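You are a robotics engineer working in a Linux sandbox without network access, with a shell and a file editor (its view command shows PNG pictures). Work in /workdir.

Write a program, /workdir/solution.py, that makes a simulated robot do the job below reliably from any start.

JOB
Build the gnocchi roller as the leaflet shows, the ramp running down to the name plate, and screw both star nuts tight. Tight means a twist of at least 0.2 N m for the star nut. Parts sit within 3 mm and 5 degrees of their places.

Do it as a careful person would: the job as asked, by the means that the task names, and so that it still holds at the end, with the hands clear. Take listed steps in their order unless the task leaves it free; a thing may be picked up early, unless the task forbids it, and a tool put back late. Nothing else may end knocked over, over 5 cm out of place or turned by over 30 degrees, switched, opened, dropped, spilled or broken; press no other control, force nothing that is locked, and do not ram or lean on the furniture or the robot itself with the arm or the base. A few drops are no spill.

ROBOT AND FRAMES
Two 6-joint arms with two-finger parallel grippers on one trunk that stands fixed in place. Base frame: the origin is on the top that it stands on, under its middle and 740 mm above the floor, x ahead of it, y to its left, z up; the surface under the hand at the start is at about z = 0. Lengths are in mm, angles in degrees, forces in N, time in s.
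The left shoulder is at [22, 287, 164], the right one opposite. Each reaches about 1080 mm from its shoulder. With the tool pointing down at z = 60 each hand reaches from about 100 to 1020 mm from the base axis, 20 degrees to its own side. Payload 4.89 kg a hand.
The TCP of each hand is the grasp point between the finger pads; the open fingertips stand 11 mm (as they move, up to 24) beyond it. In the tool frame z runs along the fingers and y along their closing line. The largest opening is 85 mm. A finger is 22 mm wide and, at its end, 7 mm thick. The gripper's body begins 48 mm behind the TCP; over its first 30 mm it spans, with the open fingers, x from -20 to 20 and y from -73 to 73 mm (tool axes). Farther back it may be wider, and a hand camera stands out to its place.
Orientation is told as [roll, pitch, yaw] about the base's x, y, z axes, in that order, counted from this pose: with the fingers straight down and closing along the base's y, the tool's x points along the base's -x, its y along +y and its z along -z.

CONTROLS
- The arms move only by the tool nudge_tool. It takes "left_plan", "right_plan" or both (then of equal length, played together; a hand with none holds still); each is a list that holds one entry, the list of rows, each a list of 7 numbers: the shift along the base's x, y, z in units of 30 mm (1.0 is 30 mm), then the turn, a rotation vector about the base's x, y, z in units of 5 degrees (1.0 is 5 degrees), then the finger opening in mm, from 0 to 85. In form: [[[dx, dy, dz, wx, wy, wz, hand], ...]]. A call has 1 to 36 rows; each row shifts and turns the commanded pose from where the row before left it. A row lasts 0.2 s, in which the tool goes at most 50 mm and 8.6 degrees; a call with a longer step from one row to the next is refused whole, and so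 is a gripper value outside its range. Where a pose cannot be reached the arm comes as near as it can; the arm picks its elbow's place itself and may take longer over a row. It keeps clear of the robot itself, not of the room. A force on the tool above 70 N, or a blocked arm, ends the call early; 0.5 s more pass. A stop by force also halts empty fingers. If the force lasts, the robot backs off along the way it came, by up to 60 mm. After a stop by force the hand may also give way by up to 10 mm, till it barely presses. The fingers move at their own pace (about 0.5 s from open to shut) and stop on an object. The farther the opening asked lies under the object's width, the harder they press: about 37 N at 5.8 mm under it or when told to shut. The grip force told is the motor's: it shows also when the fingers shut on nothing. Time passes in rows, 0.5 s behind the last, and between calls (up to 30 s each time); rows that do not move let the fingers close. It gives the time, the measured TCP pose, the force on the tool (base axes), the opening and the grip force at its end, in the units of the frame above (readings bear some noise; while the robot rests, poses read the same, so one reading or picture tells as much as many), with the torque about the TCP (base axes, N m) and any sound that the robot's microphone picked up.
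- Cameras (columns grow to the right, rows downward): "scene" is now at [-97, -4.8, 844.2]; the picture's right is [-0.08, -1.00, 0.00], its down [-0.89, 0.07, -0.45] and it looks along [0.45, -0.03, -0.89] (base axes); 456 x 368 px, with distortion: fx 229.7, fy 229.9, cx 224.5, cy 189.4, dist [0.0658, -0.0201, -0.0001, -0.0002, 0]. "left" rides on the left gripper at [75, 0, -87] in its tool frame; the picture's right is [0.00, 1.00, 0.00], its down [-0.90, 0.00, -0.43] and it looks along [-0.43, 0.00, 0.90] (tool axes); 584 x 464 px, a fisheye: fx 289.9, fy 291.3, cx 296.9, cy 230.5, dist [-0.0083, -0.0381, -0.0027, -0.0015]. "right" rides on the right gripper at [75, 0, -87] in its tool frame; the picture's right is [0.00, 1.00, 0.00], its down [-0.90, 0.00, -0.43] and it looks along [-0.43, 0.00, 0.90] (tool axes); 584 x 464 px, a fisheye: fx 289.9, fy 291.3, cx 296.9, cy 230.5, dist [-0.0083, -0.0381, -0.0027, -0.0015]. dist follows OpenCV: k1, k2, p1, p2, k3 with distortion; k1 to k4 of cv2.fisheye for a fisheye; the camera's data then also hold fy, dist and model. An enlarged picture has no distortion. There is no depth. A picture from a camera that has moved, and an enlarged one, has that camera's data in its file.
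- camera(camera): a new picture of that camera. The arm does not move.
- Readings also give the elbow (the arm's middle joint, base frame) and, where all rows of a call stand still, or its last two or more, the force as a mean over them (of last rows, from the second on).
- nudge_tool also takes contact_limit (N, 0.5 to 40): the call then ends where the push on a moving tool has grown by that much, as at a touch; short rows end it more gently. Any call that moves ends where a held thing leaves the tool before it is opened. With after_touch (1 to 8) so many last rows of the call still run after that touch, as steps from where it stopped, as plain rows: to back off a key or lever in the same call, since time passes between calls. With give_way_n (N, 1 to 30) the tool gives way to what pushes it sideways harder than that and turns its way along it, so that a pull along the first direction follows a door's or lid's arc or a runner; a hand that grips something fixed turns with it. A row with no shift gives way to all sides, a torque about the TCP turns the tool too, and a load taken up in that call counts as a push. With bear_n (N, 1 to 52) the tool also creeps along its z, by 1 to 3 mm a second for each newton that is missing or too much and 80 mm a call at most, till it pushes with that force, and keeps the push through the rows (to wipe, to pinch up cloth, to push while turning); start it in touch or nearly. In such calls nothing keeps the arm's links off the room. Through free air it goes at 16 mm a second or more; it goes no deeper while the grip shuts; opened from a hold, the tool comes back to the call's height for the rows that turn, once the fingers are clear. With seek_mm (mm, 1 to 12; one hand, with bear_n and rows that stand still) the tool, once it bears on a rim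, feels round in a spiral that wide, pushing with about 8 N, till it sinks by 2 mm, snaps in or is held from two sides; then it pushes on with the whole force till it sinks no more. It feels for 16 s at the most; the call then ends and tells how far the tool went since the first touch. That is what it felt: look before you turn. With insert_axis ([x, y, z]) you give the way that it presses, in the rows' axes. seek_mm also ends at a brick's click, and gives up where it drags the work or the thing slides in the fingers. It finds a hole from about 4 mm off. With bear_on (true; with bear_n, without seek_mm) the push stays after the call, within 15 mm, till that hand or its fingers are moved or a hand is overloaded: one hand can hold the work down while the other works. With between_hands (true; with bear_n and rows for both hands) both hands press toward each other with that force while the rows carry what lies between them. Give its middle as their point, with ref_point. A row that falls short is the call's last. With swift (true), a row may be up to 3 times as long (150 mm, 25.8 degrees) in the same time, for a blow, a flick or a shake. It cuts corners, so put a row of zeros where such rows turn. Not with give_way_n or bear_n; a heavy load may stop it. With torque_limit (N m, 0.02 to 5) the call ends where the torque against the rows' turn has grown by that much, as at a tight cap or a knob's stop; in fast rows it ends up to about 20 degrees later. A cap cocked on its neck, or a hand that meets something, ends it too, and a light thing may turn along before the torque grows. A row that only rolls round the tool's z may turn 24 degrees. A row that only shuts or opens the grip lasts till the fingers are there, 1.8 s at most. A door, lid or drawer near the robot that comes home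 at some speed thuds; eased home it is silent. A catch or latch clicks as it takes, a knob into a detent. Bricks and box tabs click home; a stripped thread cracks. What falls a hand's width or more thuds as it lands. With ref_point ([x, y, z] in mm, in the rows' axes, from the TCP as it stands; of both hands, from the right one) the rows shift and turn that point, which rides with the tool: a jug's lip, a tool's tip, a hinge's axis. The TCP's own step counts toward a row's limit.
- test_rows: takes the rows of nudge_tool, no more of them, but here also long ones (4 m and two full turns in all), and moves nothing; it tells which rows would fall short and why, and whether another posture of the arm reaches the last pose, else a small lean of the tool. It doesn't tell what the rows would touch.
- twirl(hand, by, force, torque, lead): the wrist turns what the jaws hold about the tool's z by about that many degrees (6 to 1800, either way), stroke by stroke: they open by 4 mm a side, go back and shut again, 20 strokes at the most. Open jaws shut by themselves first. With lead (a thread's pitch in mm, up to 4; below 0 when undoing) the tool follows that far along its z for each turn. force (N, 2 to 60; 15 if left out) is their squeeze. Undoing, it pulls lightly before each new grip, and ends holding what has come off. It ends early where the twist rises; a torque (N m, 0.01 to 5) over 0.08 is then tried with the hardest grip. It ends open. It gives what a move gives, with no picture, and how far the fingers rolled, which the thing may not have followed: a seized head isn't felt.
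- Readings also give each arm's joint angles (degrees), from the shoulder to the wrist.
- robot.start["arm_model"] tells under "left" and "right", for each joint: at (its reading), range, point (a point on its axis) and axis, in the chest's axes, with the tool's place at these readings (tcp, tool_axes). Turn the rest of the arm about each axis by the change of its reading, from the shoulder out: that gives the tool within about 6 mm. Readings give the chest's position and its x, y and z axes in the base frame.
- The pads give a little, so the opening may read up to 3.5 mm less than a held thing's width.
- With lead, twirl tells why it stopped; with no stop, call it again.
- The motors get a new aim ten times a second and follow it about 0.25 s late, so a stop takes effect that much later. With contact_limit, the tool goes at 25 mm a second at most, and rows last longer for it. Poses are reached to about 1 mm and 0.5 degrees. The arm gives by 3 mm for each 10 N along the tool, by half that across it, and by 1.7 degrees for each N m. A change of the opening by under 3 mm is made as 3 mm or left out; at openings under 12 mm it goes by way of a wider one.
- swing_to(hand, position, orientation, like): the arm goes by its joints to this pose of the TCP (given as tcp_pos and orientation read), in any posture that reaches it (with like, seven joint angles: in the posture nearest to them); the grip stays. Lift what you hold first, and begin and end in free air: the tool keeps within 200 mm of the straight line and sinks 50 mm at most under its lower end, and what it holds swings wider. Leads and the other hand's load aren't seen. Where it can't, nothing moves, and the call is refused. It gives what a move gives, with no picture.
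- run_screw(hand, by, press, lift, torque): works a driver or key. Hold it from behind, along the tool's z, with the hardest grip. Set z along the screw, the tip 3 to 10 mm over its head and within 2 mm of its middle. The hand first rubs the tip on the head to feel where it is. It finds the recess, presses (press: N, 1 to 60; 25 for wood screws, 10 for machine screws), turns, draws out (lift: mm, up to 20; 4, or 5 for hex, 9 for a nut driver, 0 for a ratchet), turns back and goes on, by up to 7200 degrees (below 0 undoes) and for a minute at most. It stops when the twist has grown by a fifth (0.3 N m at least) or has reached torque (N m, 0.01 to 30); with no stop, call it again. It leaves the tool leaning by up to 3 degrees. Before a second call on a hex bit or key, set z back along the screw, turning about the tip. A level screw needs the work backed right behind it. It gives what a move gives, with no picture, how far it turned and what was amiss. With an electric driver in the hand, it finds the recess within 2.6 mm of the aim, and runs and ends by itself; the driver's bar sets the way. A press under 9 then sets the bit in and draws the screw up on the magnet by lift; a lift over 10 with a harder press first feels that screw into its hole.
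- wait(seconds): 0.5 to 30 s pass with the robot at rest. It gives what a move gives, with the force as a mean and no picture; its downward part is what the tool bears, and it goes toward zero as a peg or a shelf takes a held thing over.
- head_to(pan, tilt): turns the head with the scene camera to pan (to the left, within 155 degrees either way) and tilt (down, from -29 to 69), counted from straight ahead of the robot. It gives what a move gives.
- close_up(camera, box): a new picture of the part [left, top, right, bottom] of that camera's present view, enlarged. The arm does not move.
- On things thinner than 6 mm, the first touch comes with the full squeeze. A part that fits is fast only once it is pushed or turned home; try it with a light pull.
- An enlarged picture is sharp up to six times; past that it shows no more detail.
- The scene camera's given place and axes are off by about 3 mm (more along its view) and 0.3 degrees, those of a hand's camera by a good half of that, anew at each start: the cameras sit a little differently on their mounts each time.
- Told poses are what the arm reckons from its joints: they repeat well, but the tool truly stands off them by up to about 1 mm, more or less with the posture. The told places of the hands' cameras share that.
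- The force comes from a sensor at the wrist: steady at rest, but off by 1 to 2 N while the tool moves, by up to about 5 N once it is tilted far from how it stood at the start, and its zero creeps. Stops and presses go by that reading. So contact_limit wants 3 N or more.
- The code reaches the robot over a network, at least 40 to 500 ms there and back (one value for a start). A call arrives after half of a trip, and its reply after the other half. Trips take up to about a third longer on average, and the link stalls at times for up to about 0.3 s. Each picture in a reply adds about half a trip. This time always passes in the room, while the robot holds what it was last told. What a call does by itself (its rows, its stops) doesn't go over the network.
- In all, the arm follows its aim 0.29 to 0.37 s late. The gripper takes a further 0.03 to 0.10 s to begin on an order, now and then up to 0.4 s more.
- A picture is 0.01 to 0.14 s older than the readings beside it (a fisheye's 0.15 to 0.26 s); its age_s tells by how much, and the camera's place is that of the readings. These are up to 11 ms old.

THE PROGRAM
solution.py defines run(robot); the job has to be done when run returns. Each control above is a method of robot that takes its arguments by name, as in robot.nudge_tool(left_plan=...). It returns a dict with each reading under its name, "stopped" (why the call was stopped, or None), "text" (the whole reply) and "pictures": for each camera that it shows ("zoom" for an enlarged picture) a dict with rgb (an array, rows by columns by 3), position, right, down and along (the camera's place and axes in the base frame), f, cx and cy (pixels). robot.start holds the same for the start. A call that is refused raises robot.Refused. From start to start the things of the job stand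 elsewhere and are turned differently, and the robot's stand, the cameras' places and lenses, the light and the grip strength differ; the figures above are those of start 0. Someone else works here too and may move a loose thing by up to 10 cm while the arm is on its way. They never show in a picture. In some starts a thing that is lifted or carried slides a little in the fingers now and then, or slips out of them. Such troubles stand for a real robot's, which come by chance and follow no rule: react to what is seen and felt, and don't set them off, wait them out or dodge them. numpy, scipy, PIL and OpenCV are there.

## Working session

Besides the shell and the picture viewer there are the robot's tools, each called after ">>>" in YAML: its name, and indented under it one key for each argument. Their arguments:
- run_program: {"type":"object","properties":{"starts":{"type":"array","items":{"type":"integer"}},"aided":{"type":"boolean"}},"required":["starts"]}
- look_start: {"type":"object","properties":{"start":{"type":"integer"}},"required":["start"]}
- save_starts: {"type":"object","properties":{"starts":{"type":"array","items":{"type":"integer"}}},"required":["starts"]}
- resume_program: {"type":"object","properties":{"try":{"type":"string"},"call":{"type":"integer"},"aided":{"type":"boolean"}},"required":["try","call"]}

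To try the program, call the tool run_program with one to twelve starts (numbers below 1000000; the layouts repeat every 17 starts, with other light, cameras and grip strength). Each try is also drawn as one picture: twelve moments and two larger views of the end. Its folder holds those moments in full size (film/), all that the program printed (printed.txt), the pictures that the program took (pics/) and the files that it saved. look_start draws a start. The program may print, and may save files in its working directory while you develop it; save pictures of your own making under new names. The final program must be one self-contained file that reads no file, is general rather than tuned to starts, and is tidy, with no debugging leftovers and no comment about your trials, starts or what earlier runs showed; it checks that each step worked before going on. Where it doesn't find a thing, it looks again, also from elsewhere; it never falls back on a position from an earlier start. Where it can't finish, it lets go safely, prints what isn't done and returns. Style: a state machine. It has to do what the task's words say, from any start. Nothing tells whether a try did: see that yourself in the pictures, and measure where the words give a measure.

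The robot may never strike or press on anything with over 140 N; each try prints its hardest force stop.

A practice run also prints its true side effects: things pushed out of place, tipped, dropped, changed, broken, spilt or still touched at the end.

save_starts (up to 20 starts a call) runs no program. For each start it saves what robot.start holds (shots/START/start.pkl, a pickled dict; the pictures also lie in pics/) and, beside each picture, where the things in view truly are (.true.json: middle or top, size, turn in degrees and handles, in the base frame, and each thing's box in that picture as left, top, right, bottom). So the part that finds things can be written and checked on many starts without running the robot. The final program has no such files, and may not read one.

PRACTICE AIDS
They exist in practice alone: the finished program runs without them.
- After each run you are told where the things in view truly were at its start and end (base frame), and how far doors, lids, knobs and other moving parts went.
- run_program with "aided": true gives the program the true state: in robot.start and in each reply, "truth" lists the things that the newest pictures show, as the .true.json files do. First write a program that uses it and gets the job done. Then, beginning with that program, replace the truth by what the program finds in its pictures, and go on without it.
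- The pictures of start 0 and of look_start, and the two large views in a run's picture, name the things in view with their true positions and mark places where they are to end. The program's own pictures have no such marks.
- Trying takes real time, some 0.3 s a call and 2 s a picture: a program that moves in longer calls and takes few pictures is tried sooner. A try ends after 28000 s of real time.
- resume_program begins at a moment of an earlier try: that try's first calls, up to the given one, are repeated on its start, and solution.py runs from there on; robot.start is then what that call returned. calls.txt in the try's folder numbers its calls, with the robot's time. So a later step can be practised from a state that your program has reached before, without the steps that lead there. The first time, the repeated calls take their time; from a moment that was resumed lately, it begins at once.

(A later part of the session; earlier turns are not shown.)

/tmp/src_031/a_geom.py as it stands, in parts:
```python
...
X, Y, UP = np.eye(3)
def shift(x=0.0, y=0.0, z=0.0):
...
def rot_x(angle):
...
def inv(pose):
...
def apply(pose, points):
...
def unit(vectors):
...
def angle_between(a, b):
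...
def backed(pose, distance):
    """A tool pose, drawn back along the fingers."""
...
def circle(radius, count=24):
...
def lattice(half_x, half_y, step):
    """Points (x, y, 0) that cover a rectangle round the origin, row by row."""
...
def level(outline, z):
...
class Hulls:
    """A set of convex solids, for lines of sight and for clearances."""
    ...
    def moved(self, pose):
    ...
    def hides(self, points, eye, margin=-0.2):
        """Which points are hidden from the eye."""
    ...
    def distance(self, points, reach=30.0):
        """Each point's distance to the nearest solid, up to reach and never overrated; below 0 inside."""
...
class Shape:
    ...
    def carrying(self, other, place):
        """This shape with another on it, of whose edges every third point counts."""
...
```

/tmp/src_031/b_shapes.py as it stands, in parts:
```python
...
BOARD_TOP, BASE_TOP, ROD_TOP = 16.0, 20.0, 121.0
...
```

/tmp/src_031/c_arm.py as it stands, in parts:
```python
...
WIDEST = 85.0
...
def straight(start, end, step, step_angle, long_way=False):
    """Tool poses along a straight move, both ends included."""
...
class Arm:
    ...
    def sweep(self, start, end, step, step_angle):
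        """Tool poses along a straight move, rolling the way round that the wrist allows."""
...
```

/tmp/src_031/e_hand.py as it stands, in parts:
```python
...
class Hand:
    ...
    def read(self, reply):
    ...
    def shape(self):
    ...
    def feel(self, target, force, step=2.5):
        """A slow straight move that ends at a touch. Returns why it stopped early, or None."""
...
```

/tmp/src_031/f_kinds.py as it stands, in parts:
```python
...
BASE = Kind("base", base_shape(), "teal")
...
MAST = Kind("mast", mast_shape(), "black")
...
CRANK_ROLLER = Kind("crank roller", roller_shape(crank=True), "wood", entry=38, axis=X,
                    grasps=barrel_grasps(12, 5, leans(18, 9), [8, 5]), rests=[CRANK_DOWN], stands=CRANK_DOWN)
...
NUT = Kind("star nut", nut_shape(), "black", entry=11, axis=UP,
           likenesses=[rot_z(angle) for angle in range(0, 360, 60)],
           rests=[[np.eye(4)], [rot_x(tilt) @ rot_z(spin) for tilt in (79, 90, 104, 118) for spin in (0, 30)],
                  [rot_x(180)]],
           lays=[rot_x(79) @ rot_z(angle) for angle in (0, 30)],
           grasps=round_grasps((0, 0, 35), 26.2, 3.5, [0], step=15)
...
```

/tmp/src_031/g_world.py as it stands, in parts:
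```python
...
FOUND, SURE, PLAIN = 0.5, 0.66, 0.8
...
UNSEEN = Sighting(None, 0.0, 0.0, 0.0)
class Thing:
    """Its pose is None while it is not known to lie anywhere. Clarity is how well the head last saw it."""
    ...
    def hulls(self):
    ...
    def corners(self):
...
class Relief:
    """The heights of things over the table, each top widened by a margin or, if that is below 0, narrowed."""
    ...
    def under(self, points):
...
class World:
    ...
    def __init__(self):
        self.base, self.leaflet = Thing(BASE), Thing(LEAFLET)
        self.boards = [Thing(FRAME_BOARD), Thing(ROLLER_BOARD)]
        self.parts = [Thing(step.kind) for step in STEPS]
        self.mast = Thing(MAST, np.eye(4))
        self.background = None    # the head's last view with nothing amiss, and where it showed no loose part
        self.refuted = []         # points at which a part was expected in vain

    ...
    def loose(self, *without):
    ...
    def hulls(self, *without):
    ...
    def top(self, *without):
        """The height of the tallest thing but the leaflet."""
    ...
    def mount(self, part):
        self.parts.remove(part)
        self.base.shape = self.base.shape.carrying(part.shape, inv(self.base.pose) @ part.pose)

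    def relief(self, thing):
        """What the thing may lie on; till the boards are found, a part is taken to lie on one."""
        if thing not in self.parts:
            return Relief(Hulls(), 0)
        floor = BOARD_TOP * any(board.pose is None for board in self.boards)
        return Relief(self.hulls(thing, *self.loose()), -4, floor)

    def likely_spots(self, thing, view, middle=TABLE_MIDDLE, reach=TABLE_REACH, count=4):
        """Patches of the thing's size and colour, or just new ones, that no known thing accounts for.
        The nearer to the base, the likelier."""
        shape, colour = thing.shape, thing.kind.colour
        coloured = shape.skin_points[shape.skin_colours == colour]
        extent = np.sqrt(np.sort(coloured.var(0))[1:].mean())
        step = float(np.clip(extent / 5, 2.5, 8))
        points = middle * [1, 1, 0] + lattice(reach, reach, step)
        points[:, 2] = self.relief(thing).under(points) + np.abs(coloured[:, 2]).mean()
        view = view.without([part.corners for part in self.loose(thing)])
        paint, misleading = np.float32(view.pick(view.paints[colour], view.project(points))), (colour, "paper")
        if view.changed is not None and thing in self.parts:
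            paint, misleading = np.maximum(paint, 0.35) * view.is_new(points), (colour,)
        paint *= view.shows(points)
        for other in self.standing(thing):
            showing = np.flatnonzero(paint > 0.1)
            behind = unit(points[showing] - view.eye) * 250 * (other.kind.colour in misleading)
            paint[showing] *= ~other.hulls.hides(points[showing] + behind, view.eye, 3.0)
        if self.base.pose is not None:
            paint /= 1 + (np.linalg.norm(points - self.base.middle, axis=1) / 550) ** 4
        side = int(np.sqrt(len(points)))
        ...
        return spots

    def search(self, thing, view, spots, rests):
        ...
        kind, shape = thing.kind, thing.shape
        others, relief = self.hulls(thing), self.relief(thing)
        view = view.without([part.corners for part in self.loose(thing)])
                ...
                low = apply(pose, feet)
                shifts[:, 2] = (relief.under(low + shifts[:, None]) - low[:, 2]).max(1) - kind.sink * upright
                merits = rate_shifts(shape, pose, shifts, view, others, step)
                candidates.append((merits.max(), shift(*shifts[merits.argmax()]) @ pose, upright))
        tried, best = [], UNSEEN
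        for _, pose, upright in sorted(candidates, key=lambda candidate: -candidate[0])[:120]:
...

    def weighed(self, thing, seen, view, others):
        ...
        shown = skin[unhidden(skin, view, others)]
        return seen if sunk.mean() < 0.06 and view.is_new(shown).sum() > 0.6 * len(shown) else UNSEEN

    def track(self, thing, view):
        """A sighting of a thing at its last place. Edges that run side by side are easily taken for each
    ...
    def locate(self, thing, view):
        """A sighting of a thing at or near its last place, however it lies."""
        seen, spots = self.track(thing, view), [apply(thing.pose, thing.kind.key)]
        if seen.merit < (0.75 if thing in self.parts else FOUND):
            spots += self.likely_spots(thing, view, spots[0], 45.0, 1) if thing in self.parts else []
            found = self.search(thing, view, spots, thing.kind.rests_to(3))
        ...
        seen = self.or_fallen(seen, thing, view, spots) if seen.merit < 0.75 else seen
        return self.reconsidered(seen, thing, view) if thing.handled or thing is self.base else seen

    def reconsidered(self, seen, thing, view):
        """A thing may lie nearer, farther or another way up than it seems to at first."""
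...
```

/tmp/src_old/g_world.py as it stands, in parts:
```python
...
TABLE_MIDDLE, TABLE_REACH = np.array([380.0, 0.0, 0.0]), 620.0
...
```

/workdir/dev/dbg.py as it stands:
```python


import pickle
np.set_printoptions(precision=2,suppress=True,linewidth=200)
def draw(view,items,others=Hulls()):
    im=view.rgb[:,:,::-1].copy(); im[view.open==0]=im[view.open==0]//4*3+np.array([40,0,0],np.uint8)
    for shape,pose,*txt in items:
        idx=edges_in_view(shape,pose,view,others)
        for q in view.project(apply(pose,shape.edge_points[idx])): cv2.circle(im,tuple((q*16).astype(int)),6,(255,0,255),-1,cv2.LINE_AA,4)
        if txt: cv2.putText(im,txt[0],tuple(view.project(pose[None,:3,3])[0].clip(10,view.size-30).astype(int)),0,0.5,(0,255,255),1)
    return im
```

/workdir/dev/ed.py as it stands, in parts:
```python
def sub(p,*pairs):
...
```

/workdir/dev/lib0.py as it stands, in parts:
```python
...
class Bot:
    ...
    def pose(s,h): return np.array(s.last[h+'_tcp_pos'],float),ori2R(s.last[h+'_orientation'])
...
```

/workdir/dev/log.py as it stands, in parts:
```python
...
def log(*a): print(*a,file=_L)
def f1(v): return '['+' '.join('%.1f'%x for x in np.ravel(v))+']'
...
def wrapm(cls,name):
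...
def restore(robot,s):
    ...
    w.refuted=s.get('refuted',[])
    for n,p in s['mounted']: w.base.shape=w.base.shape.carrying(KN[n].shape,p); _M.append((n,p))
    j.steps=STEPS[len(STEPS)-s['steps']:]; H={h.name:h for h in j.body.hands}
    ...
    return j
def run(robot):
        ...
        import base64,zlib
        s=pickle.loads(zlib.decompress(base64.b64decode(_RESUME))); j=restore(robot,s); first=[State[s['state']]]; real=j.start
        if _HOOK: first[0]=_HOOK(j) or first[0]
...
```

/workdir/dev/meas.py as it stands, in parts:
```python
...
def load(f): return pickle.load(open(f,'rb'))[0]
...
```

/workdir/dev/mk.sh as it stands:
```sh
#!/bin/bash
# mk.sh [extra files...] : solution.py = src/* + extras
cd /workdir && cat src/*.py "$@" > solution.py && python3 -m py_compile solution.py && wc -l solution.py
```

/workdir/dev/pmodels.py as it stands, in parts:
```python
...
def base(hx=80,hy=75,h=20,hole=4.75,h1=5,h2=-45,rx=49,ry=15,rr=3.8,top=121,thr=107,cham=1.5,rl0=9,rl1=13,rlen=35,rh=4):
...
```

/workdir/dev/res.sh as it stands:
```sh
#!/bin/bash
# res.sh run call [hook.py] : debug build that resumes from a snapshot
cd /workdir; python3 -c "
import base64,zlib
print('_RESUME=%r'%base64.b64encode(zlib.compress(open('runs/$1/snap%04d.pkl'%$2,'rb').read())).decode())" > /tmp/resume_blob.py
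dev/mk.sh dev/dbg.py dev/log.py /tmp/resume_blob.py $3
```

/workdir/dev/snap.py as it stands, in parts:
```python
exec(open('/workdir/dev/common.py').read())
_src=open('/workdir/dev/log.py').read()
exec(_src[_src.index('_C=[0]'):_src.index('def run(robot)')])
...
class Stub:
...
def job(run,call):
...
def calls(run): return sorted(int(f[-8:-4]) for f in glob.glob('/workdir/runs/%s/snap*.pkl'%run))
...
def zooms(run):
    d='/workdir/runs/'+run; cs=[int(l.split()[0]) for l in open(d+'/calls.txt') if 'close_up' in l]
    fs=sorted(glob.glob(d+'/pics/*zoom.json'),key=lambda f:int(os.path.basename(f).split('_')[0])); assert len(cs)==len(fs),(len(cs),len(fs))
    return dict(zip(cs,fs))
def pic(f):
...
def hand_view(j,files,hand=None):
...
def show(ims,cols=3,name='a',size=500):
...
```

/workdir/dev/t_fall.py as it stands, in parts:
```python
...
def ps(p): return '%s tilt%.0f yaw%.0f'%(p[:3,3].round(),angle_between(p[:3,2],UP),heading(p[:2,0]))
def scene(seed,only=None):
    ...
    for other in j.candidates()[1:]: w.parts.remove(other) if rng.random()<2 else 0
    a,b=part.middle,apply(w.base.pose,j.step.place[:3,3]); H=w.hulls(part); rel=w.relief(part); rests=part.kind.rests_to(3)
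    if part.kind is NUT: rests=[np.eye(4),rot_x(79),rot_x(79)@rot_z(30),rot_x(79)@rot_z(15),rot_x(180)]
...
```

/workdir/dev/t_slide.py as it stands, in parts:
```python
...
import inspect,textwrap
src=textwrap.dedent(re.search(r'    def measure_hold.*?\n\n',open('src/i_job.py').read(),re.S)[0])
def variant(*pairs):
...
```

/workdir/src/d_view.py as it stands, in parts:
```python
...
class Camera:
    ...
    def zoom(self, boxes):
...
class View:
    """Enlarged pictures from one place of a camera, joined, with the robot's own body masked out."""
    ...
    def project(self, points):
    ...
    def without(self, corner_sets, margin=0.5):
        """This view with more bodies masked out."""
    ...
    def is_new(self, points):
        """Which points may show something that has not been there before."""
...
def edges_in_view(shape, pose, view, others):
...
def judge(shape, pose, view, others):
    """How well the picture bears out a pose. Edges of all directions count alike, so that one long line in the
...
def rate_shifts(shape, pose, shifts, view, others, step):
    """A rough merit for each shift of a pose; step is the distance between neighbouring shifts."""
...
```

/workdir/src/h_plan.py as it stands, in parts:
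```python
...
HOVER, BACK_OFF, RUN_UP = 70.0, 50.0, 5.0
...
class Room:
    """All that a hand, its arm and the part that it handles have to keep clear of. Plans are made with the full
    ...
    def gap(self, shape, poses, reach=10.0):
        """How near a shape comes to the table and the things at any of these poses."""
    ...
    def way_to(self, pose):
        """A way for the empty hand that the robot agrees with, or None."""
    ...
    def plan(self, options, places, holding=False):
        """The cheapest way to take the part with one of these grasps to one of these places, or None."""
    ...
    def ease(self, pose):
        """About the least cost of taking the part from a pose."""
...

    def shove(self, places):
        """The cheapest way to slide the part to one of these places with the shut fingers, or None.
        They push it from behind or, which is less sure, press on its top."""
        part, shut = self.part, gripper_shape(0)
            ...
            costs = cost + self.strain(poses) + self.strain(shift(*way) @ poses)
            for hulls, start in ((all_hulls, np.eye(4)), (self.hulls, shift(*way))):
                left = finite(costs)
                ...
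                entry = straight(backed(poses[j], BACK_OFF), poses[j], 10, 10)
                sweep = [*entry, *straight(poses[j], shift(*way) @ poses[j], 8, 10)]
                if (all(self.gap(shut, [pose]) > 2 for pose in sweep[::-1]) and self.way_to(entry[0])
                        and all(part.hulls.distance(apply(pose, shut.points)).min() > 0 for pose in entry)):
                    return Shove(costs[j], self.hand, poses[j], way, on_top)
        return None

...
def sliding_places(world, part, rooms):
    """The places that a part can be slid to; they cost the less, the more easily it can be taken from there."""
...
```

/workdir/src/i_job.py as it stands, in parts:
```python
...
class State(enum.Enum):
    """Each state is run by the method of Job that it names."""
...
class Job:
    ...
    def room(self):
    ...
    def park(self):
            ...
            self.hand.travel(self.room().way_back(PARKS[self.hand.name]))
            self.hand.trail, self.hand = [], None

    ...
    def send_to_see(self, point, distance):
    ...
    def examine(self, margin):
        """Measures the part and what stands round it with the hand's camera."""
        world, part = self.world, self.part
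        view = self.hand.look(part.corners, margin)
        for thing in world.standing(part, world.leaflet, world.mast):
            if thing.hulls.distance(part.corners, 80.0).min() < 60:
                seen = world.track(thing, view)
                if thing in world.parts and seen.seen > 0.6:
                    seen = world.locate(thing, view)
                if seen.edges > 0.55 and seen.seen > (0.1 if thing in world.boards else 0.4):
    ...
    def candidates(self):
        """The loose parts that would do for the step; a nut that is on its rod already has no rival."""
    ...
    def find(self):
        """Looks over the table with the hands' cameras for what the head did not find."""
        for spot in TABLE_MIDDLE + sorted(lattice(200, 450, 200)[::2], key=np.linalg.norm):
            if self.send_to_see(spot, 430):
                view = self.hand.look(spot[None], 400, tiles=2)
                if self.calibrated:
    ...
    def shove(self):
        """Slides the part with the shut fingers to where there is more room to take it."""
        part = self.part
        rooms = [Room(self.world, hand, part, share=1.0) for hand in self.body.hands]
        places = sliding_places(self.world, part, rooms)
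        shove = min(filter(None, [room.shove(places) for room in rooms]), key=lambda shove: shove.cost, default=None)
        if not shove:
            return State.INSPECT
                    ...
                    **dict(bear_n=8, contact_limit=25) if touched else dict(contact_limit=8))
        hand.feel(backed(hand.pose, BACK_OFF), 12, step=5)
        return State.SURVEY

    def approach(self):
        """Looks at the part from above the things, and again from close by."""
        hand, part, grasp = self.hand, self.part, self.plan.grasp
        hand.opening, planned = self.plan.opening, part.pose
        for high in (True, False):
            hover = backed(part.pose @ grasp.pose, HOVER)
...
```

View /workdir/view/a.png

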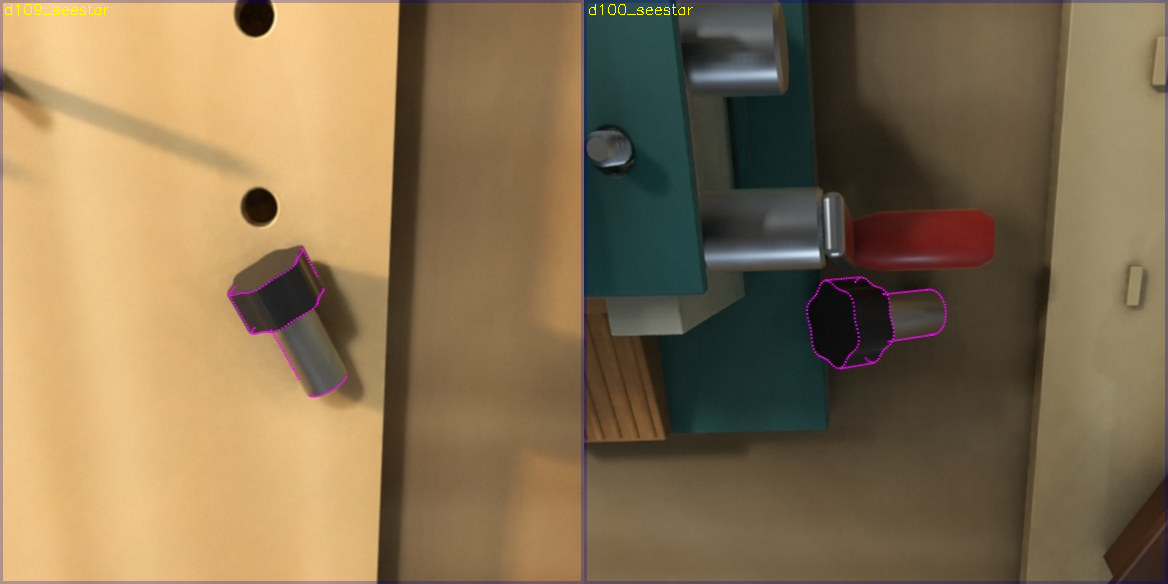

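```bash
cd /workdir && export OMP_NUM_THREADS=1 OPENBLAS_NUM_THREADS=1 && cat > /tmp/e.py <<'E'
exec(open('/workdir/dev/ed.py').read())
sub('g_world.py','''        self.parts.remove(part)
        self.base.shape = self.base.shape.carrying(part.shape, inv(self.base.pose) @ part.pose)
''','''        self.parts.remove(part)
        self.mounted.append((part.kind, inv(self.base.pose) @ part.pose))
        self.base.shape = self.base.shape.carrying(part.shape, self.mounted[-1][1])

    def cranked(self, angle):
        """The world as it would be with the mounted crank, which hangs free, swung aside."""
        other = copy.copy(self)
        other.base = Thing(BASE, self.base.pose)
        for kind, place in self.mounted:
            other.base.shape = other.base.shape.carrying(kind.shape, place @ rot_x(angle * (kind is CRANK_ROLLER)))
        return other
''','''        self.mast = Thing(MAST, np.eye(4))
''','''        self.mast = Thing(MAST, np.eye(4))
        self.mounted = []         # the kinds of the parts on the base, and their poses there
''')
sub('h_plan.py','''    def shove(self, places):
        """The cheapest way to slide the part to one of these places with the shut fingers, or None.
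        They push it from behind or, which is less sure, press on its top."""''','''    def shove(self, places, yielded):
        """The cheapest way to slide the part to one of these places with the shut fingers, or None. They push it
        from behind or, which is less sure, press on its top. Yielded is the room as it gives way to them."""''',
'(self.hulls, shift(*way))):','(yielded.hulls, shift(*way))):',
'''                sweep = [*entry, *straight(poses[j], shift(*way) @ poses[j], 8, 10)]
                if (all(self.gap(shut, [pose]) > 2 for pose in sweep[::-1]) and self.way_to(entry[0])
                        and all(part.hulls.distance(apply(pose, shut.points)).min() > 0 for pose in entry)):
''','''                sweep = straight(poses[j], shift(*way) @ poses[j], 8, 10)
                if (all(all_hulls.distance(apply(pose, shut.points), 3.0).min() > 2 for pose in entry)
                        and all(yielded.gap(shut, [pose]) > 2 for pose in sweep) and self.way_to(entry[0])):
''')
sub('i_job.py','''        part = self.part
        rooms = [Room(self.world, hand, part, share=1.0) for hand in self.body.hands]
        places = sliding_places(self.world, part, rooms)
        shove = min(filter(None, [room.shove(places) for room in rooms]), key=lambda shove: shove.cost, default=None)
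''','''        world, part = self.world, self.part
        rooms = [Room(world, hand, part, share=1.0) for hand in self.body.hands]
        places = sliding_places(world, part, rooms)
        shoves = [room.shove(places, Room(world.cranked(angle), room.hand, part))
                  for angle in (0, 40, -40) for room in rooms]
        shove = min(filter(None, shoves), key=lambda shove: shove.cost, default=None)
''')
E
python3 /tmp/e.py; python3 - <<'E'
p='/workdir/dev/log.py'; s=open(p).read()
s=s.replace("w.base.shape.carrying(KN[n].shape,p); _M.append((n,p))","w.base.shape.carrying(KN[n].shape,p); _M.append((n,p)); w.mounted.append((KN[n],p))").replace("first=[State[s['state']]]","first=[State[s['state'].replace('DRAG','SHOVE')]]")
s+='''@wrapm(Room,'shove')
def _(old,r,*a):
    x=old(r,*a)
    if x: log('   shove',r.hand.name,'c%.1f'%x.cost,f1(x.way),x.on_top,'lean %.0f'%angle_between(x.pose[:3,2],-UP),f1(x.pose[:3,3]))
    return x
'''
open(p,'w').write(s)
E
cat > /tmp/t.py <<'E'
exec(open('/workdir/dev/snap.py').read())
for run,c in(('031_start76',392),('031_start76',412),('031_start76',435),('027_start24',546)):
    s=pickle.load(open('/workdir/runs/%s/snap%04d.pkl'%(run,c),'rb')); _M.clear(); j=restore(Stub(),s); w=j.world; part=j.part
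    for k in range(3):
        t0=time.time(); rooms=[Room(w,h,part,1.0) for h in j.body.hands]; pl=sliding_places(w,part,rooms); t1=time.time()
        sh=[r.shove(pl,Room(w.cranked(a),r.hand,part)) for a in(0,40,-40) for r in rooms]; print(run,c,len(pl),'%.0f %.0f'%(t1-t0,time.time()-t1),*[x and('c%.1f'%x.cost,f1(x.way),x.on_top,'lean %.0f'%angle_between(x.pose[:3,2],-UP)) for x in sh],sep='\n  ',flush=True)
        x=min(filter(None,sh),key=lambda x:x.cost,default=None)
        if not x: break
        part.pose=shift(*x.way-5*unit(x.way))@part.pose; e=min(r.ease(part.pose) for r in rooms); print('  ease',e)
        if e<20: break
E
python3 /tmp/t.py
```

```text
031_start76
  392
  30
  5 17
  ('c8.3', '[-61.1 22.2 0.0]', True, 'lean 15')
  ('c8.3', '[-61.1 22.2 0.0]', True, 'lean 15')
  ('c7.4', '[-35.0 0.0 0.0]', False, 'lean 45')
  ('c41.7', '[15.0 0.0 0.0]', False, 'lean 30')
  ('c6.7', '[61.1 22.2 0.0]', False, 'lean 58')
  ('c9.3', '[65.0 0.0 0.0]', False, 'lean 30')
  ease 0.4493274945746185
031_start76
  412
  30
  4 17
  ('c8.8', '[-61.1 22.2 0.0]', True, 'lean 15')
  ('c8.2', '[-61.1 22.2 0.0]', True, 'lean 15')
  ('c4.4', '[-35.0 0.0 0.0]', False, 'lean 30')
  ('c46.1', '[15.0 0.0 0.0]', False, 'lean 30')
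  ('c7.2', '[61.1 22.2 0.0]', False, 'lean 58')
  ('c9.1', '[65.0 0.0 0.0]', False, 'lean 30')
  ease 2.167970744709585
031_start76
  435
  30
  4 17
  ('c31.6', '[35.0 0.0 0.0]', False, 'lean 15')
  ('c11.7', '[-26.8 22.5 0.0]', True, 'lean 30')
  ('c4.4', '[-35.0 0.0 0.0]', False, 'lean 30')
  ('c43.1', '[15.0 0.0 0.0]', False, 'lean 30')
  ('c7.0', '[61.1 22.2 0.0]', False, 'lean 58')
  ('c8.6', '[65.0 0.0 0.0]', False, 'lean 30')
  ease 2.1768044645934674
027_start24
  546
  20
  4 13
  ('c6.9', '[105.0 0.0 0.0]', True, 'lean 0')
  ('c7.2', '[105.0 0.0 0.0]', True, 'lean 0')
  ('c6.9', '[105.0 0.0 0.0]', True, 'lean 0')
  ('c7.2', '[105.0 0.0 0.0]', True, 'lean 0')
  ('c34.5', '[-14.1 5.1 0.0]', False, 'lean 15')
  ('c34.5', '[-14.1 5.1 0.0]', False, 'lean 15')
  ease 0.2030040212148832
```

```bash
cd /workdir && dev/res.sh 031_start76 392
```

```text
2674 solution.py
```

>>> resume_program:
  try: "031_start76"
  call: 392

```text
start 76: the program ran to its end; ended at 1648 s after 239 calls; force stops 0; side effects: none; picture: runs/041_start76/film.png
truly, at the start (base frame, mm): gnocchi roller base middle [430.0, 20.0, 61.0], turned 90.0 degrees; ridged ramp middle [390.0, -180.0, 28.0], turned -90.0 degrees; side frame middle [380.0, -325.0, 59.0], turned 90.0 degrees; side frame middle [380.0, -255.0, 59.0], turned 90.0 degrees; plain roller middle [449.0, 228.0, 34.0], turned -179.0 degrees; crank roller middle [482.0, 321.0, 30.0], turned -179.0 degrees; hopper middle [504.0, -330.0, 33.0], turned 138.0 degrees; dough pusher middle [558.0, 151.0, 30.0], turned 0.0 degrees; star nut middle [573.0, -112.0, 11.0], turned 83.0 degrees; star nut middle [421.0, 181.0, 21.0], turned -87.0 degrees; side frame board middle [450.0, -250.0,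 19.0], turned 90.0 degrees; roller board middle [488.0, 299.0, 10.0], turned 91.0 degrees; gnocchi roller leaflet middle [184.0, -45.0, 133.0], turned 87.0 degrees
truly, at the end (base frame, mm): gnocchi roller base middle [430.0, 20.0, 61.0], turned 90.0 degrees; ridged ramp middle [450.0, 20.0, 32.0], turned 90.0 degrees; side frame middle [415.0, 68.0, 63.0], turned 90.0 degrees; side frame middle [416.0, -29.0, 63.0], turned 90.0 degrees; plain roller middle [396.0, 19.0, 85.0], turned 90.0 degrees; crank roller middle [438.0, 45.0, 68.0], turned 90.0 degrees; hopper middle [415.0, 20.0, 122.0], turned 90.0 degrees; dough pusher middle [558.0, 151.0, 30.0], turned 0.0 degrees; star nut middle [415.0, -29.0, 131.0], turned 63.0 degrees; star nut middle [458.0, 129.0, 13.0], turned -42.0 degrees
Setback in APPROACH: the star nut is not where it was
Setback in APPROACH: the star nut is not where it was
Setback in APPROACH: the star nut is not where it was
Setback in GRASP: the fingers shut to 6 mm instead of 15
Setback in GRASP: the fingers shut to 6 mm instead of 15
Setback in GRASP: the fingers shut to 6 mm instead of 15
Setback in APPROACH: there is no clear way
Setback in APPROACH: there is no clear way
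Setback in APPROACH: there is no clear way
Not done: second star nut, dough pusher
```

```bash
cd /workdir && d=$(ls -d runs/*_start76 | tail -1); echo $d; cut -c1-200 $d/log.txt | head -70; cat $d/printed.txt
```

```text
runs/041_start76
SHOVE t=0 cpu=1 wall=04:08:13 call~392 second star nut
   shove left c8.3 [-61.1 22.2 0.0] True lean 15 [413.6 129.6 53.7]
   shove right c8.3 [-61.1 22.2 0.0] True lean 15 [413.6 129.6 53.7]
   shove left c7.4 [-35.0 0.0 0.0] False lean 45 [469.8 121.2 31.5]
   shove right c41.7 [15.0 0.0 0.0] False lean 30 [376.3 127.2 32.6]
   shove left c6.7 [61.1 22.2 0.0] False lean 58 [380.8 128.4 29.7]
   shove right c9.3 [65.0 0.0 0.0] False lean 30 [373.4 127.2 32.9]
SURVEY t=881 cpu=24 wall=04:09:22 call~403 second star nut
   note star nut [412.9 91.5 121.5] tilt122 yaw-87 m0.56 moved 119
   d001 missing []
CHOOSE t=886 cpu=47 wall=04:09:53 call~413 second star nut
  plan LAY left c86.9 w 15 open 33 33 lean 31>26 from [412.9 91.5 121.5] tilt122 yaw-129 to [400.0 255.6 23.6] tilt79 yaw-24
APPROACH t=886 cpu=62 wall=04:10:35 call~417 second star nut
   see d002 star nut d [0.0 0.0 0.0 0.0 0.0 0.0] m0.17 e0.19 c0.13 s0.96
  SETBACK the star nut is not where it was
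RECOVER t=924 cpu=97 wall=04:11:23 call~423 second star nut
SURVEY t=924 cpu=97 wall=04:11:23 call~423 second star nut
   note star nut [403.9 131.8 99.6] tilt93 yaw6 m0.52 
   d003 missing []
CHOOSE t=964 cpu=114 wall=04:12:04 call~433 second star nut
  plan LAY right c82.7 w 15 open 33 33 lean 3>11 from [403.9 131.8 99.6] tilt93 yaw6 to [400.0 255.6 23.6] tilt79 yaw-24
APPROACH t=964 cpu=133 wall=04:12:44 call~437 second star nut
   see d004 star nut d [0.0 0.0 0.0 0.0 0.0 0.0] m0.08 e0.10 c0.04 s0.87
  SETBACK the star nut is not where it was
RECOVER t=1002 cpu=163 wall=04:13:28 call~443 second star nut
SURVEY t=1002 cpu=163 wall=04:13:28 call~443 second star nut
   note star nut [489.0 112.7 21.2] tilt105 yaw-142 m0.54 
   d005 missing []
CHOOSE t=1039 cpu=179 wall=04:14:07 call~453 second star nut
  plan LAY left c83.8 w 15 open 33 33 lean 27>13 from [489.0 112.7 21.2] tilt105 yaw-142 to [460.3 -228.5 24.1] tilt79 yaw-156
APPROACH t=1039 cpu=194 wall=04:14:43 call~457 second star nut
   see d006 star nut d [0.0 0.0 0.0 0.0 0.0 0.0] m0.30 e0.23 c0.46 s1.00
  SETBACK the star nut is not where it was
RECOVER t=1075 cpu=225 wall=04:15:28 call~463 second star nut
SURVEY t=1075 cpu=225 wall=04:15:28 call~463 second star nut
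   note star nut [489.2 112.7 21.3] tilt105 yaw-142 m0.49 
   d007 missing ['star nut']
FIND t=1112 cpu=241 wall=04:16:04 call~473 second star nut
   note star nut [125.3 -386.8 7.8] tilt79 yaw-131 m0.32 
   d008 missing ['star nut']
   note star nut [413.0 -36.2 191.8] tilt177 yaw-58 m0.66 
   d009 missing []
CHOOSE t=1148 cpu=266 wall=04:16:57 call~485 second star nut
CHOOSE t=1180 cpu=280 wall=04:17:32 call~488 second star nut
  plan LAY left c90.5 w 15 open 33 20 lean 58>41 from [413.0 -36.2 191.8] tilt177 yaw-58 to [439.7 -228.5 24.1] tilt79 yaw60
APPROACH t=1180 cpu=294 wall=04:17:57 call~492 second star nut
   see d010 star nut d [3.3 54.0 -47.5 -97.6 37.2 12.9] m0.51 e0.44 c0.65 s1.00
CHOOSE t=1199 cpu=326 wall=04:18:42 call~498 second star nut
  plan STAND left c68.0 w 26.2 open 44 44 lean 52>35 from [416.3 17.8 144.3] tilt76 yaw-7 to [450.0 -210.7 16.4] tilt0 yaw30
APPROACH t=1199 cpu=328 wall=04:19:01 call~500 second star nut
   see d011 star nut d [-38.6 -29.1 29.3 49.6 -21.4 60.3] m0.53 e0.43 c0.75 s1.00
CHOOSE t=1238 cpu=357 wall=04:19:43 call~506 second star nut
CHOOSE t=1283 cpu=370 wall=04:20:21 call~509 second star nut
  plan STAND right c77.6 w 26.2 open 44 44 lean 61>60 from [377.7 -11.3 173.5] tilt115 yaw15 to [430.0 -290.7 16.6] tilt0 yaw60
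APPROACH t=1283 cpu=371 wall=04:20:23 call~511 second star nut
   see d012 star nut d [38.6 -17.3 5.3 31.5 57.6 9.8] m0.77 e0.70 c0.91 s0.95
CHOOSE t=1288 cpu=380 wall=04:20:36 call~513 second star nut
CHOOSE t=1323 cpu=424 wall=04:21:44 call~516 second star nut
  plan MOVE left c134.0 w 15 open 33 33 lean 2>0 from [416.3 -28.6 178.9] tilt178 yaw3 to [530.1 -170.7 58.2] tilt180 yaw0
APPROACH t=1323 cpu=469 wall=04:22:49 call~520 second star nut
   see d013 star nut d [0.9 -1.0 -1.2 1.0 0.6 -0.7] m0.65 e0.60 c0.76 s0.97
   see d014 star nut d [-0.3 0.5 0.6 -0.4 -0.2 0.2] m0.67 e0.62 c0.77 s0.97
GRASP t=1378 cpu=494 wall=04:23:43 call~529 second star nut
  SETBACK the fingers shut to 6 mm instead of 15
  gap 6.0
RECOVER t=1396 cpu=494 wall=04:23:51 call~534 second star nut
SURVEY t=1401 cpu=494 wall=04:23:55 call~536 second star nut
   d015 missing []
CHOOSE t=1405 cpu=496 wall=04:24:07 call~546 second star nut
  plan LAY left c91.1 w 15 open 33 33 lean 59>41 from [416.9 -29.1 178.2] tilt178 yaw3 to [460.3 -192.8 24.1] tilt79 yaw-36
Setback in APPROACH: the star nut is not where it was
Setback in APPROACH: the star nut is not where it was
Setback in APPROACH: the star nut is not where it was
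Setback in GRASP: the fingers shut to 6 mm instead of 15
Setback in GRASP: the fingers shut to 6 mm instead of 15
Setback in GRASP: the fingers shut to 6 mm instead of 15
Setback in APPROACH: there is no clear way
Setback in APPROACH: there is no clear way
Setback in APPROACH: there is no clear way
Not done: second star nut, dough pusher
```

```bash
cd /workdir && rm -f view/a.png; python3 - <<'E'
import cv2,numpy as np,glob
R='runs/041_start76/'
a=cv2.imread(glob.glob(R+'d001*')[0]); print(a.shape)
ims=[]
h,w=a.shape[:2]; ims.append(a[h*25//100:h*55//100,w*32//100:w*32//100+h*30//100])
for n in('d008','d009','d006','d013','d004'): ims.append(cv2.imread(glob.glob(R+n+'*')[0]))
ims=[cv2.resize(i,(620,620)) for i in ims]
cv2.imwrite('view/a.png',np.vstack([np.hstack(ims[:3]),np.hstack(ims[3:])]))
E
```

```text
(1115, 1791, 3)
```

View /workdir/view/a.png

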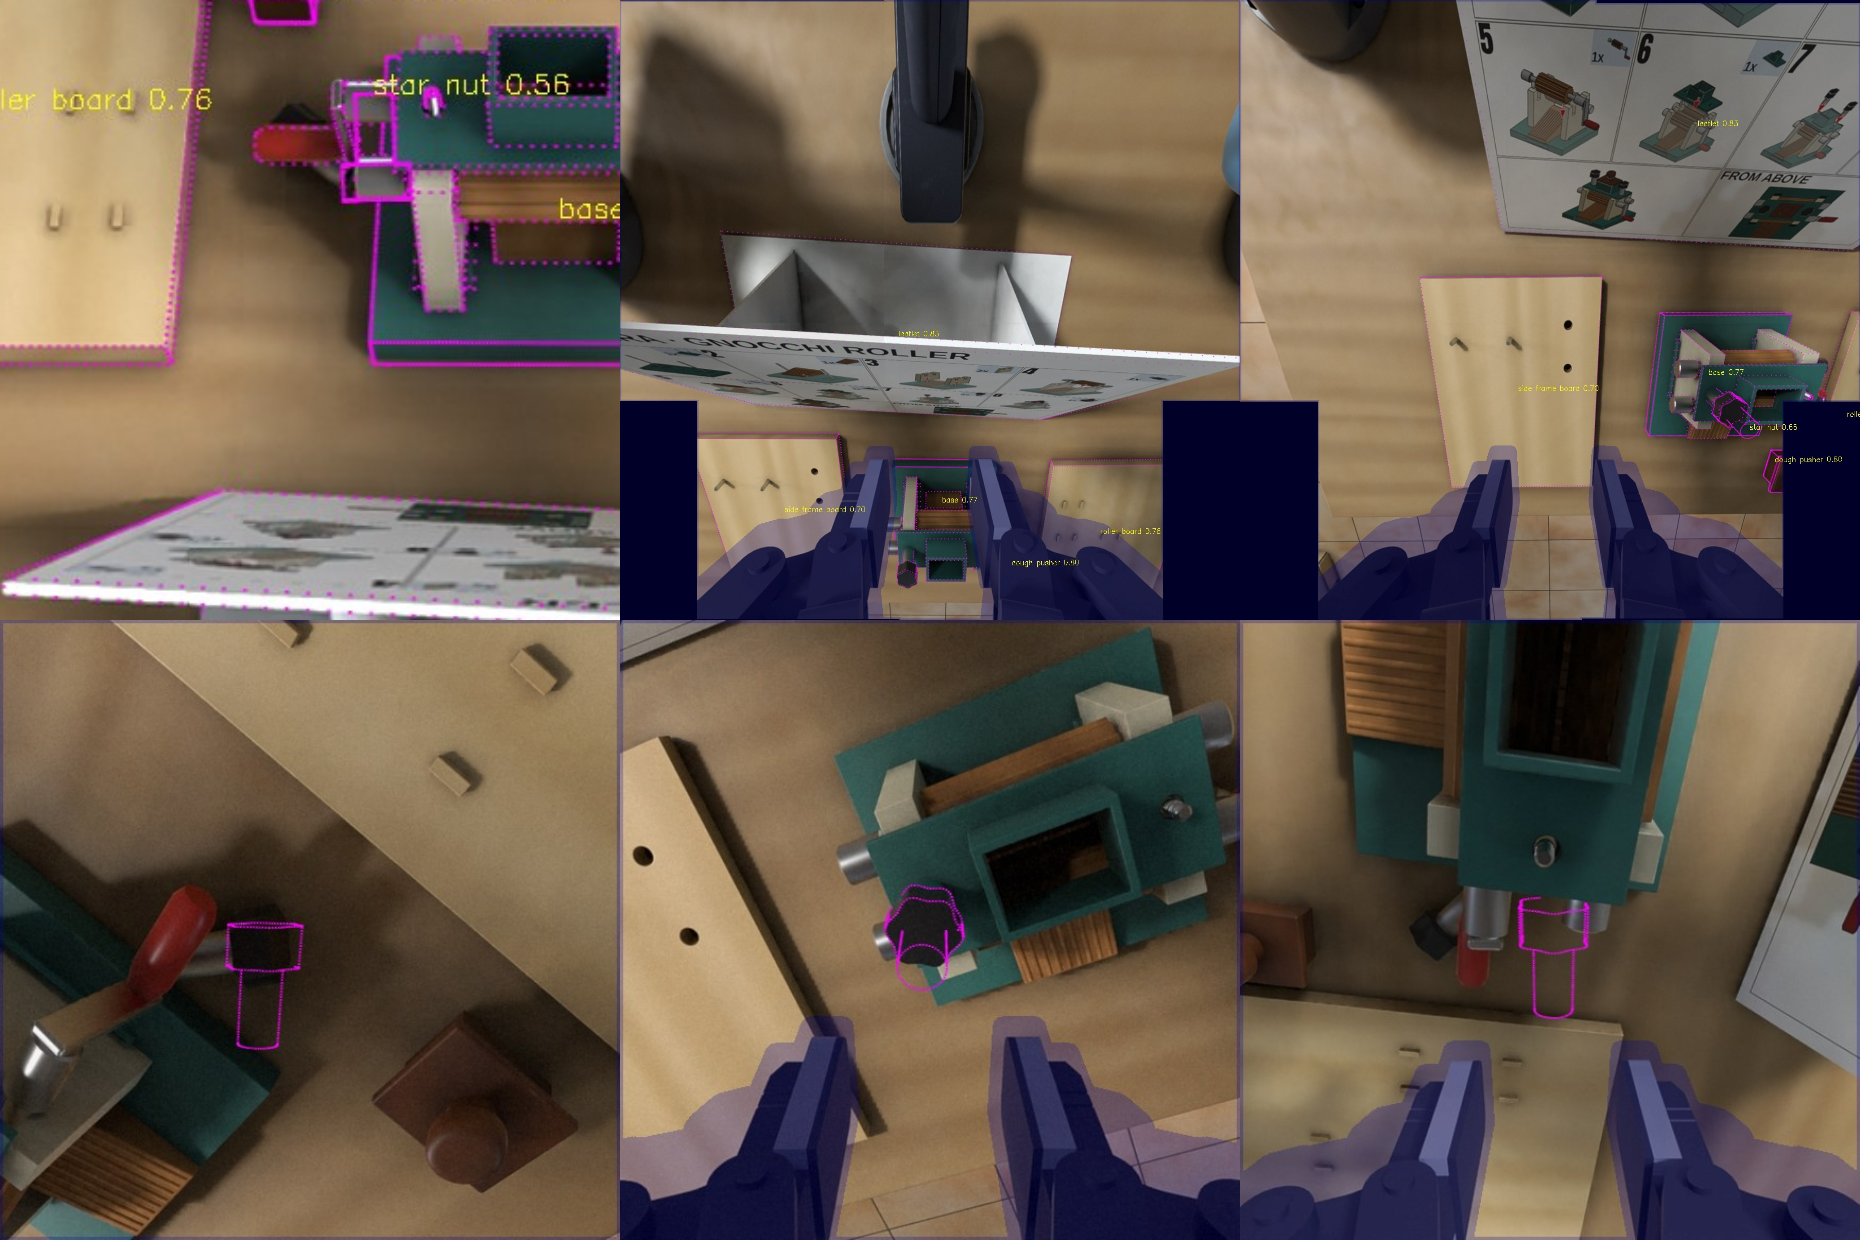

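```bash
cd /workdir && export OMP_NUM_THREADS=1 OPENBLAS_NUM_THREADS=1 && cat > /tmp/e.py <<'E'
exec(open('/workdir/dev/ed.py').read())
sub('g_world.py','''    def relief(self, thing):
        """What the thing may lie on; till the boards are found, a part is taken to lie on one."""
        if thing not in self.parts:
            return Relief(Hulls(), 0)
        floor = BOARD_TOP * any(board.pose is None for board in self.boards)
        return Relief(self.hulls(thing, *self.loose()), -4, floor)
''','''    def reliefs(self, thing):
        """What the thing may lie on, with and without what overhangs. Till the boards are found, a part is taken
        to lie on one."""
        if thing not in self.parts:
            return [Relief(Hulls(), 0)]
        hulls, floor = self.hulls(*self.parts), BOARD_TOP * any(board.pose is None for board in self.boards)
        grounded = Hulls(solid for solid in hulls.solids if solid.corners[:, 2].min() < BASE_TOP + 5)
        return [Relief(hulls, -4, floor), Relief(grounded, -4, floor)]
''','self.relief(thing).under(points)','self.reliefs(thing)[0].under(points)',
'others, relief = self.hulls(thing), self.relief(thing)','others, reliefs = self.hulls(thing), self.reliefs(thing)',
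'''                shifts[:, 2] = (relief.under(low + shifts[:, None]) - low[:, 2]).max(1) - kind.sink * upright
                merits = rate_shifts(shape, pose, shifts, view, others, step)
                candidates.append((merits.max(), shift(*shifts[merits.argmax()]) @ pose, upright))
''','''                levels = [(relief.under(low + shifts[:, None]) - low[:, 2]).max(1) for relief in reliefs]
                for heights in levels[:1 + np.any(levels[0] != levels[-1])]:
                    shifts[:, 2] = heights - kind.sink * upright
                    merits = rate_shifts(shape, pose, shifts, view, others, step)
                    candidates.append((merits.max(), shift(*shifts[merits.argmax()]) @ pose, upright))
''',
'''        return seen if sunk.mean() < 0.06 and view.is_new(shown).sum() > 0.6 * len(shown) else UNSEEN
''','''        possible = sunk.mean() < 0.06 and view.is_new(shown).sum() > 0.6 * len(shown)
        return self.on_its_own(thing, seen, view) if possible else UNSEEN

    def on_its_own(self, part, seen, view):
        """The edges of the base and of what it carries are no proof of a loose part."""
        shape, pose = self.base.shape, self.base.pose
        if pose is not None and seen.merit < PLAIN:
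            shown = edges_in_view(shape, pose, view, Hulls())
            shown = shown[part.shape.hulls.moved(seen.pose).hides(apply(pose, shape.edge_points[shown]), view.eye, 5.0)]
            strokes = apply(pose, shape.edge_points[shown, None] + [[-2.5], [2.5]] * shape.edge_ways[shown, None])
            rest = judge(part.shape, seen.pose, view.without(strokes, 0.8), self.hulls(part))
            seen.edges = min(seen.edges, rest.edges + 0.1)
        return seen
''',
'''        seen, spots = self.track(thing, view), [apply(thing.pose, thing.kind.key)]
''','''        seen, spots = self.track(thing, view), [apply(thing.pose, thing.kind.key)]
        seen = self.on_its_own(thing, seen, view) if thing.handled else seen
''',
'''        return self.reconsidered(seen, thing, view) if thing.handled or thing is self.base else seen
''','''        doubtful = seen.merit > 0.4 and thing.handled or thing is self.base
        return self.reconsidered(seen, thing, view) if doubtful else seen
''')
sub('i_job.py','self.hand.trail, self.hand = [], None','self.hand.trail, self.hand.opening, self.hand = [], WIDEST, None',
'''        for spot in TABLE_MIDDLE + sorted(lattice(200, 450, 200)[::2], key=np.linalg.norm):
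            if self.send_to_see(spot, 430):
''','''        spots, base = TABLE_MIDDLE + sorted(lattice(200, 450, 200)[::2], key=np.linalg.norm), self.world.base
        for spot in spots if base.pose is None else np.r_[apply(base.pose, level(circle(150, 4), 0)), spots]:
            if self.send_to_see(spot, 430):
''','"""Looks over the table with the hands\' cameras for what the head did not find."""','"""Looks round the base and over the table with the hands\' cameras for what the head did not find."""',
'''        hand.feel(backed(hand.pose, BACK_OFF), 12, step=5)
        return State.SURVEY
''','''        hand.feel(backed(hand.pose, BACK_OFF), 12, step=5)
        part.pose = part.taken_from[-1]
        self.park()
        if not self.send_to_see(part.middle, 270):
            return State.SURVEY
        self.examine(70)
        return State.CHOOSE
''')
E
python3 /tmp/e.py; sed -i 's/w.relief(part)/w.reliefs(part)[1]/' dev/t_fall.py; grep -n "relief(" dev/*.py; cat > /tmp/t.py <<'E'
exec(open('/workdir/dev/snap.py').read())
run='041_start76'; d='/workdir/runs/'+run; cs=[int(l.split()[0]) for l in open(d+'/calls.txt') if 'close_up' in l]
fs=sorted(glob.glob(d+'/pics/*zoom.json'),key=lambda f:int(os.path.basename(f).split('_')[0])); print(len(cs),len(fs)); Z=dict(zip(cs[::-1],fs[::-1])); Z=dict(sorted(Z.items())); C=calls(run)
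for a,b in zip(C,C[1:]):
    if a>535: break
    j,s=job(run,a); w=j.world; cc=[c for c in Z if a<c<=b]; nut=[p for p in w.parts if p.kind is NUT][0]; t0=time.time()
    if not cc: continue
    if s['state']=='SURVEY':
        v=View([pic(Z[c]) for c in cc],j.body.camera); x=w.find(nut,v,3); print(a,'head',ps(x.pose),'%.2f'%x.merit,'%.0fs'%(time.time()-t0))
    else:
        groups=np.split(cc,np.flatnonzero(np.diff(cc)>1)+1)
        for g in groups:
            p=pic(Z[g[0]]); h=j.hand or j.body.hands[1]
            if len(g)!=4:
                v=hand_view(j,[Z[g[0]]],h); x=w.locate(nut,v); print(a,s['state'],'locate',ps(x.pose),'%.2f'%x.merit,'%.0fs'%(time.time()-t0)); g=g[1:]
            if len(g)==4:
                v=hand_view(j,[Z[c] for c in g],h); x=w.find(nut,v,3); print(a,s['state'],'find',ps(x.pose),'%.2f'%x.merit,'%.0fs'%(time.time()-t0))
E
python3 /tmp/t.py
```

```text
278 133
403 head [448.1 112.8 6.6] tilt76 yaw154 0.64 36s
417 APPROACH locate [419.0 99.5 120.9] tilt120 yaw-129 0.39 17s
417 APPROACH find [613.3 59.7 30.5] tilt119 yaw170 0.54 51s
423 head [447.4 113.0 7.2] tilt76 yaw144 0.66 15s
437 APPROACH locate [410.6 127.7 100.9] tilt97 yaw0 0.25 16s
437 APPROACH find [443.0 112.9 19.4] tilt99 yaw132 0.77 29s
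443 head [447.4 113.0 7.2] tilt76 yaw144 0.66 13s
457 APPROACH locate [444.0 112.5 11.9] tilt91 yaw-42 0.66 16s
457 APPROACH find [414.3 -38.0 159.7] tilt90 yaw171 0.63 57s
463 head [445.4 112.9 11.0] tilt88 yaw138 0.65 23s
473 FIND find [125.3 -386.8 7.8] tilt79 yaw-131 0.32 12s
473 FIND find [90.9 -390.4 30.9] tilt120 yaw137 0.51 30s
492 APPROACH locate [416.3 17.8 144.3] tilt76 yaw-7 0.51 15s
492 APPROACH find [371.5 97.1 115.5] tilt105 yaw88 0.50 51s
500 APPROACH locate [388.9 -2.4 155.8] tilt76 yaw24 0.57 15s
500 APPROACH find [743.2 -76.1 10.7] tilt89 yaw-118 0.62 42s
511 APPROACH locate [416.2 -28.6 178.3] tilt179 yaw3 0.76 15s
520 APPROACH locate [420.1 6.3 168.7] tilt103 yaw-15 0.57 15s
520 APPROACH find [444.7 113.2 10.2] tilt89 yaw137 0.76 32s
520 APPROACH locate [421.0 6.4 169.2] tilt101 yaw-17 0.56 47s
```

```bash
cd /workdir && export OMP_NUM_THREADS=1 OPENBLAS_NUM_THREADS=1 && python3 - <<'E'
p='/workdir/dev/snap.py'; s=open(p).read()
s=s.replace("; assert len(cs)==len(fs),(len(cs),len(fs))\n    return dict(zip(cs,fs))","\n    return dict(sorted(zip(cs[::-1],fs[::-1])))")
s+='''def crop(v,shape,pose,others=Hulls(),txt=''):
    im=draw(v,[(shape,pose)],others); q=v.project(apply(pose,shape.corners)); c=(q.min(0)+q.max(0))/2; r=int(np.ptp(q,axis=0).max()*1.1)+5
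    im=cv2.resize(cv2.getRectSubPix(im,(2*r,2*r),tuple(map(float,c))),(500,500)); cv2.putText(im,txt,(5,20),0,0.6,(0,255,255),1); return im
'''
open(p,'w').write(s)
E
cat > /tmp/t.py <<'E'
exec(open('/workdir/dev/snap.py').read())
run='041_start76'; Z=zooms(run); C=calls(run); ims=[]
for a,b in zip(C,C[1:]):
    if a not in(457,492,500,511): continue
    j,s=job(run,a); w=j.world; cc=[c for c in Z if a<c<=b]; nut=[p for p in w.parts if p.kind is NUT][0]; t0=time.time(); j.hand.gap=j.plan.opening
    for g in(cc[:1],cc[1:5]):
        if not g or len(g)>1 and a==492: continue
        v=hand_view(j,[Z[c] for c in g]); x=w.locate(nut,v) if len(g)==1 else w.find(nut,v,3); y=judge(nut.shape,x.pose,v,w.hulls(nut)); e=y.edges; y=w.on_its_own(nut,y,v)
        t='%d m%.2f e%.2f own%.2f c%.2f s%.2f'%(a,x.merit,e,y.edges,x.colour,x.seen); print(t,ps(x.pose)); ims.append(crop(v,nut.shape,x.pose,w.hulls(nut),t))
show(ims)
E
rm -f view/a.png; python3 /tmp/t.py
```

```text
457 m0.66 e0.80 own0.80 c0.33 s0.84 [444.0 112.5 11.9] tilt91 yaw-42
457 m0.63 e0.69 own0.69 c0.50 s0.51 [414.3 -38.0 159.7] tilt90 yaw171
492 m0.51 e0.44 own0.44 c0.65 s1.00 [416.3 17.8 144.3] tilt76 yaw-7
500 m0.54 e0.41 own0.29 c0.84 s1.00 [403.0 1.0 147.3] tilt71 yaw7
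500 m0.45 e0.38 own0.27 c0.87 s1.00 [406.7 0.8 157.8] tilt87 yaw-5
511 m0.77 e0.70 own0.65 c0.93 s0.93 [416.2 -28.6 178.4] tilt179 yaw-117
```

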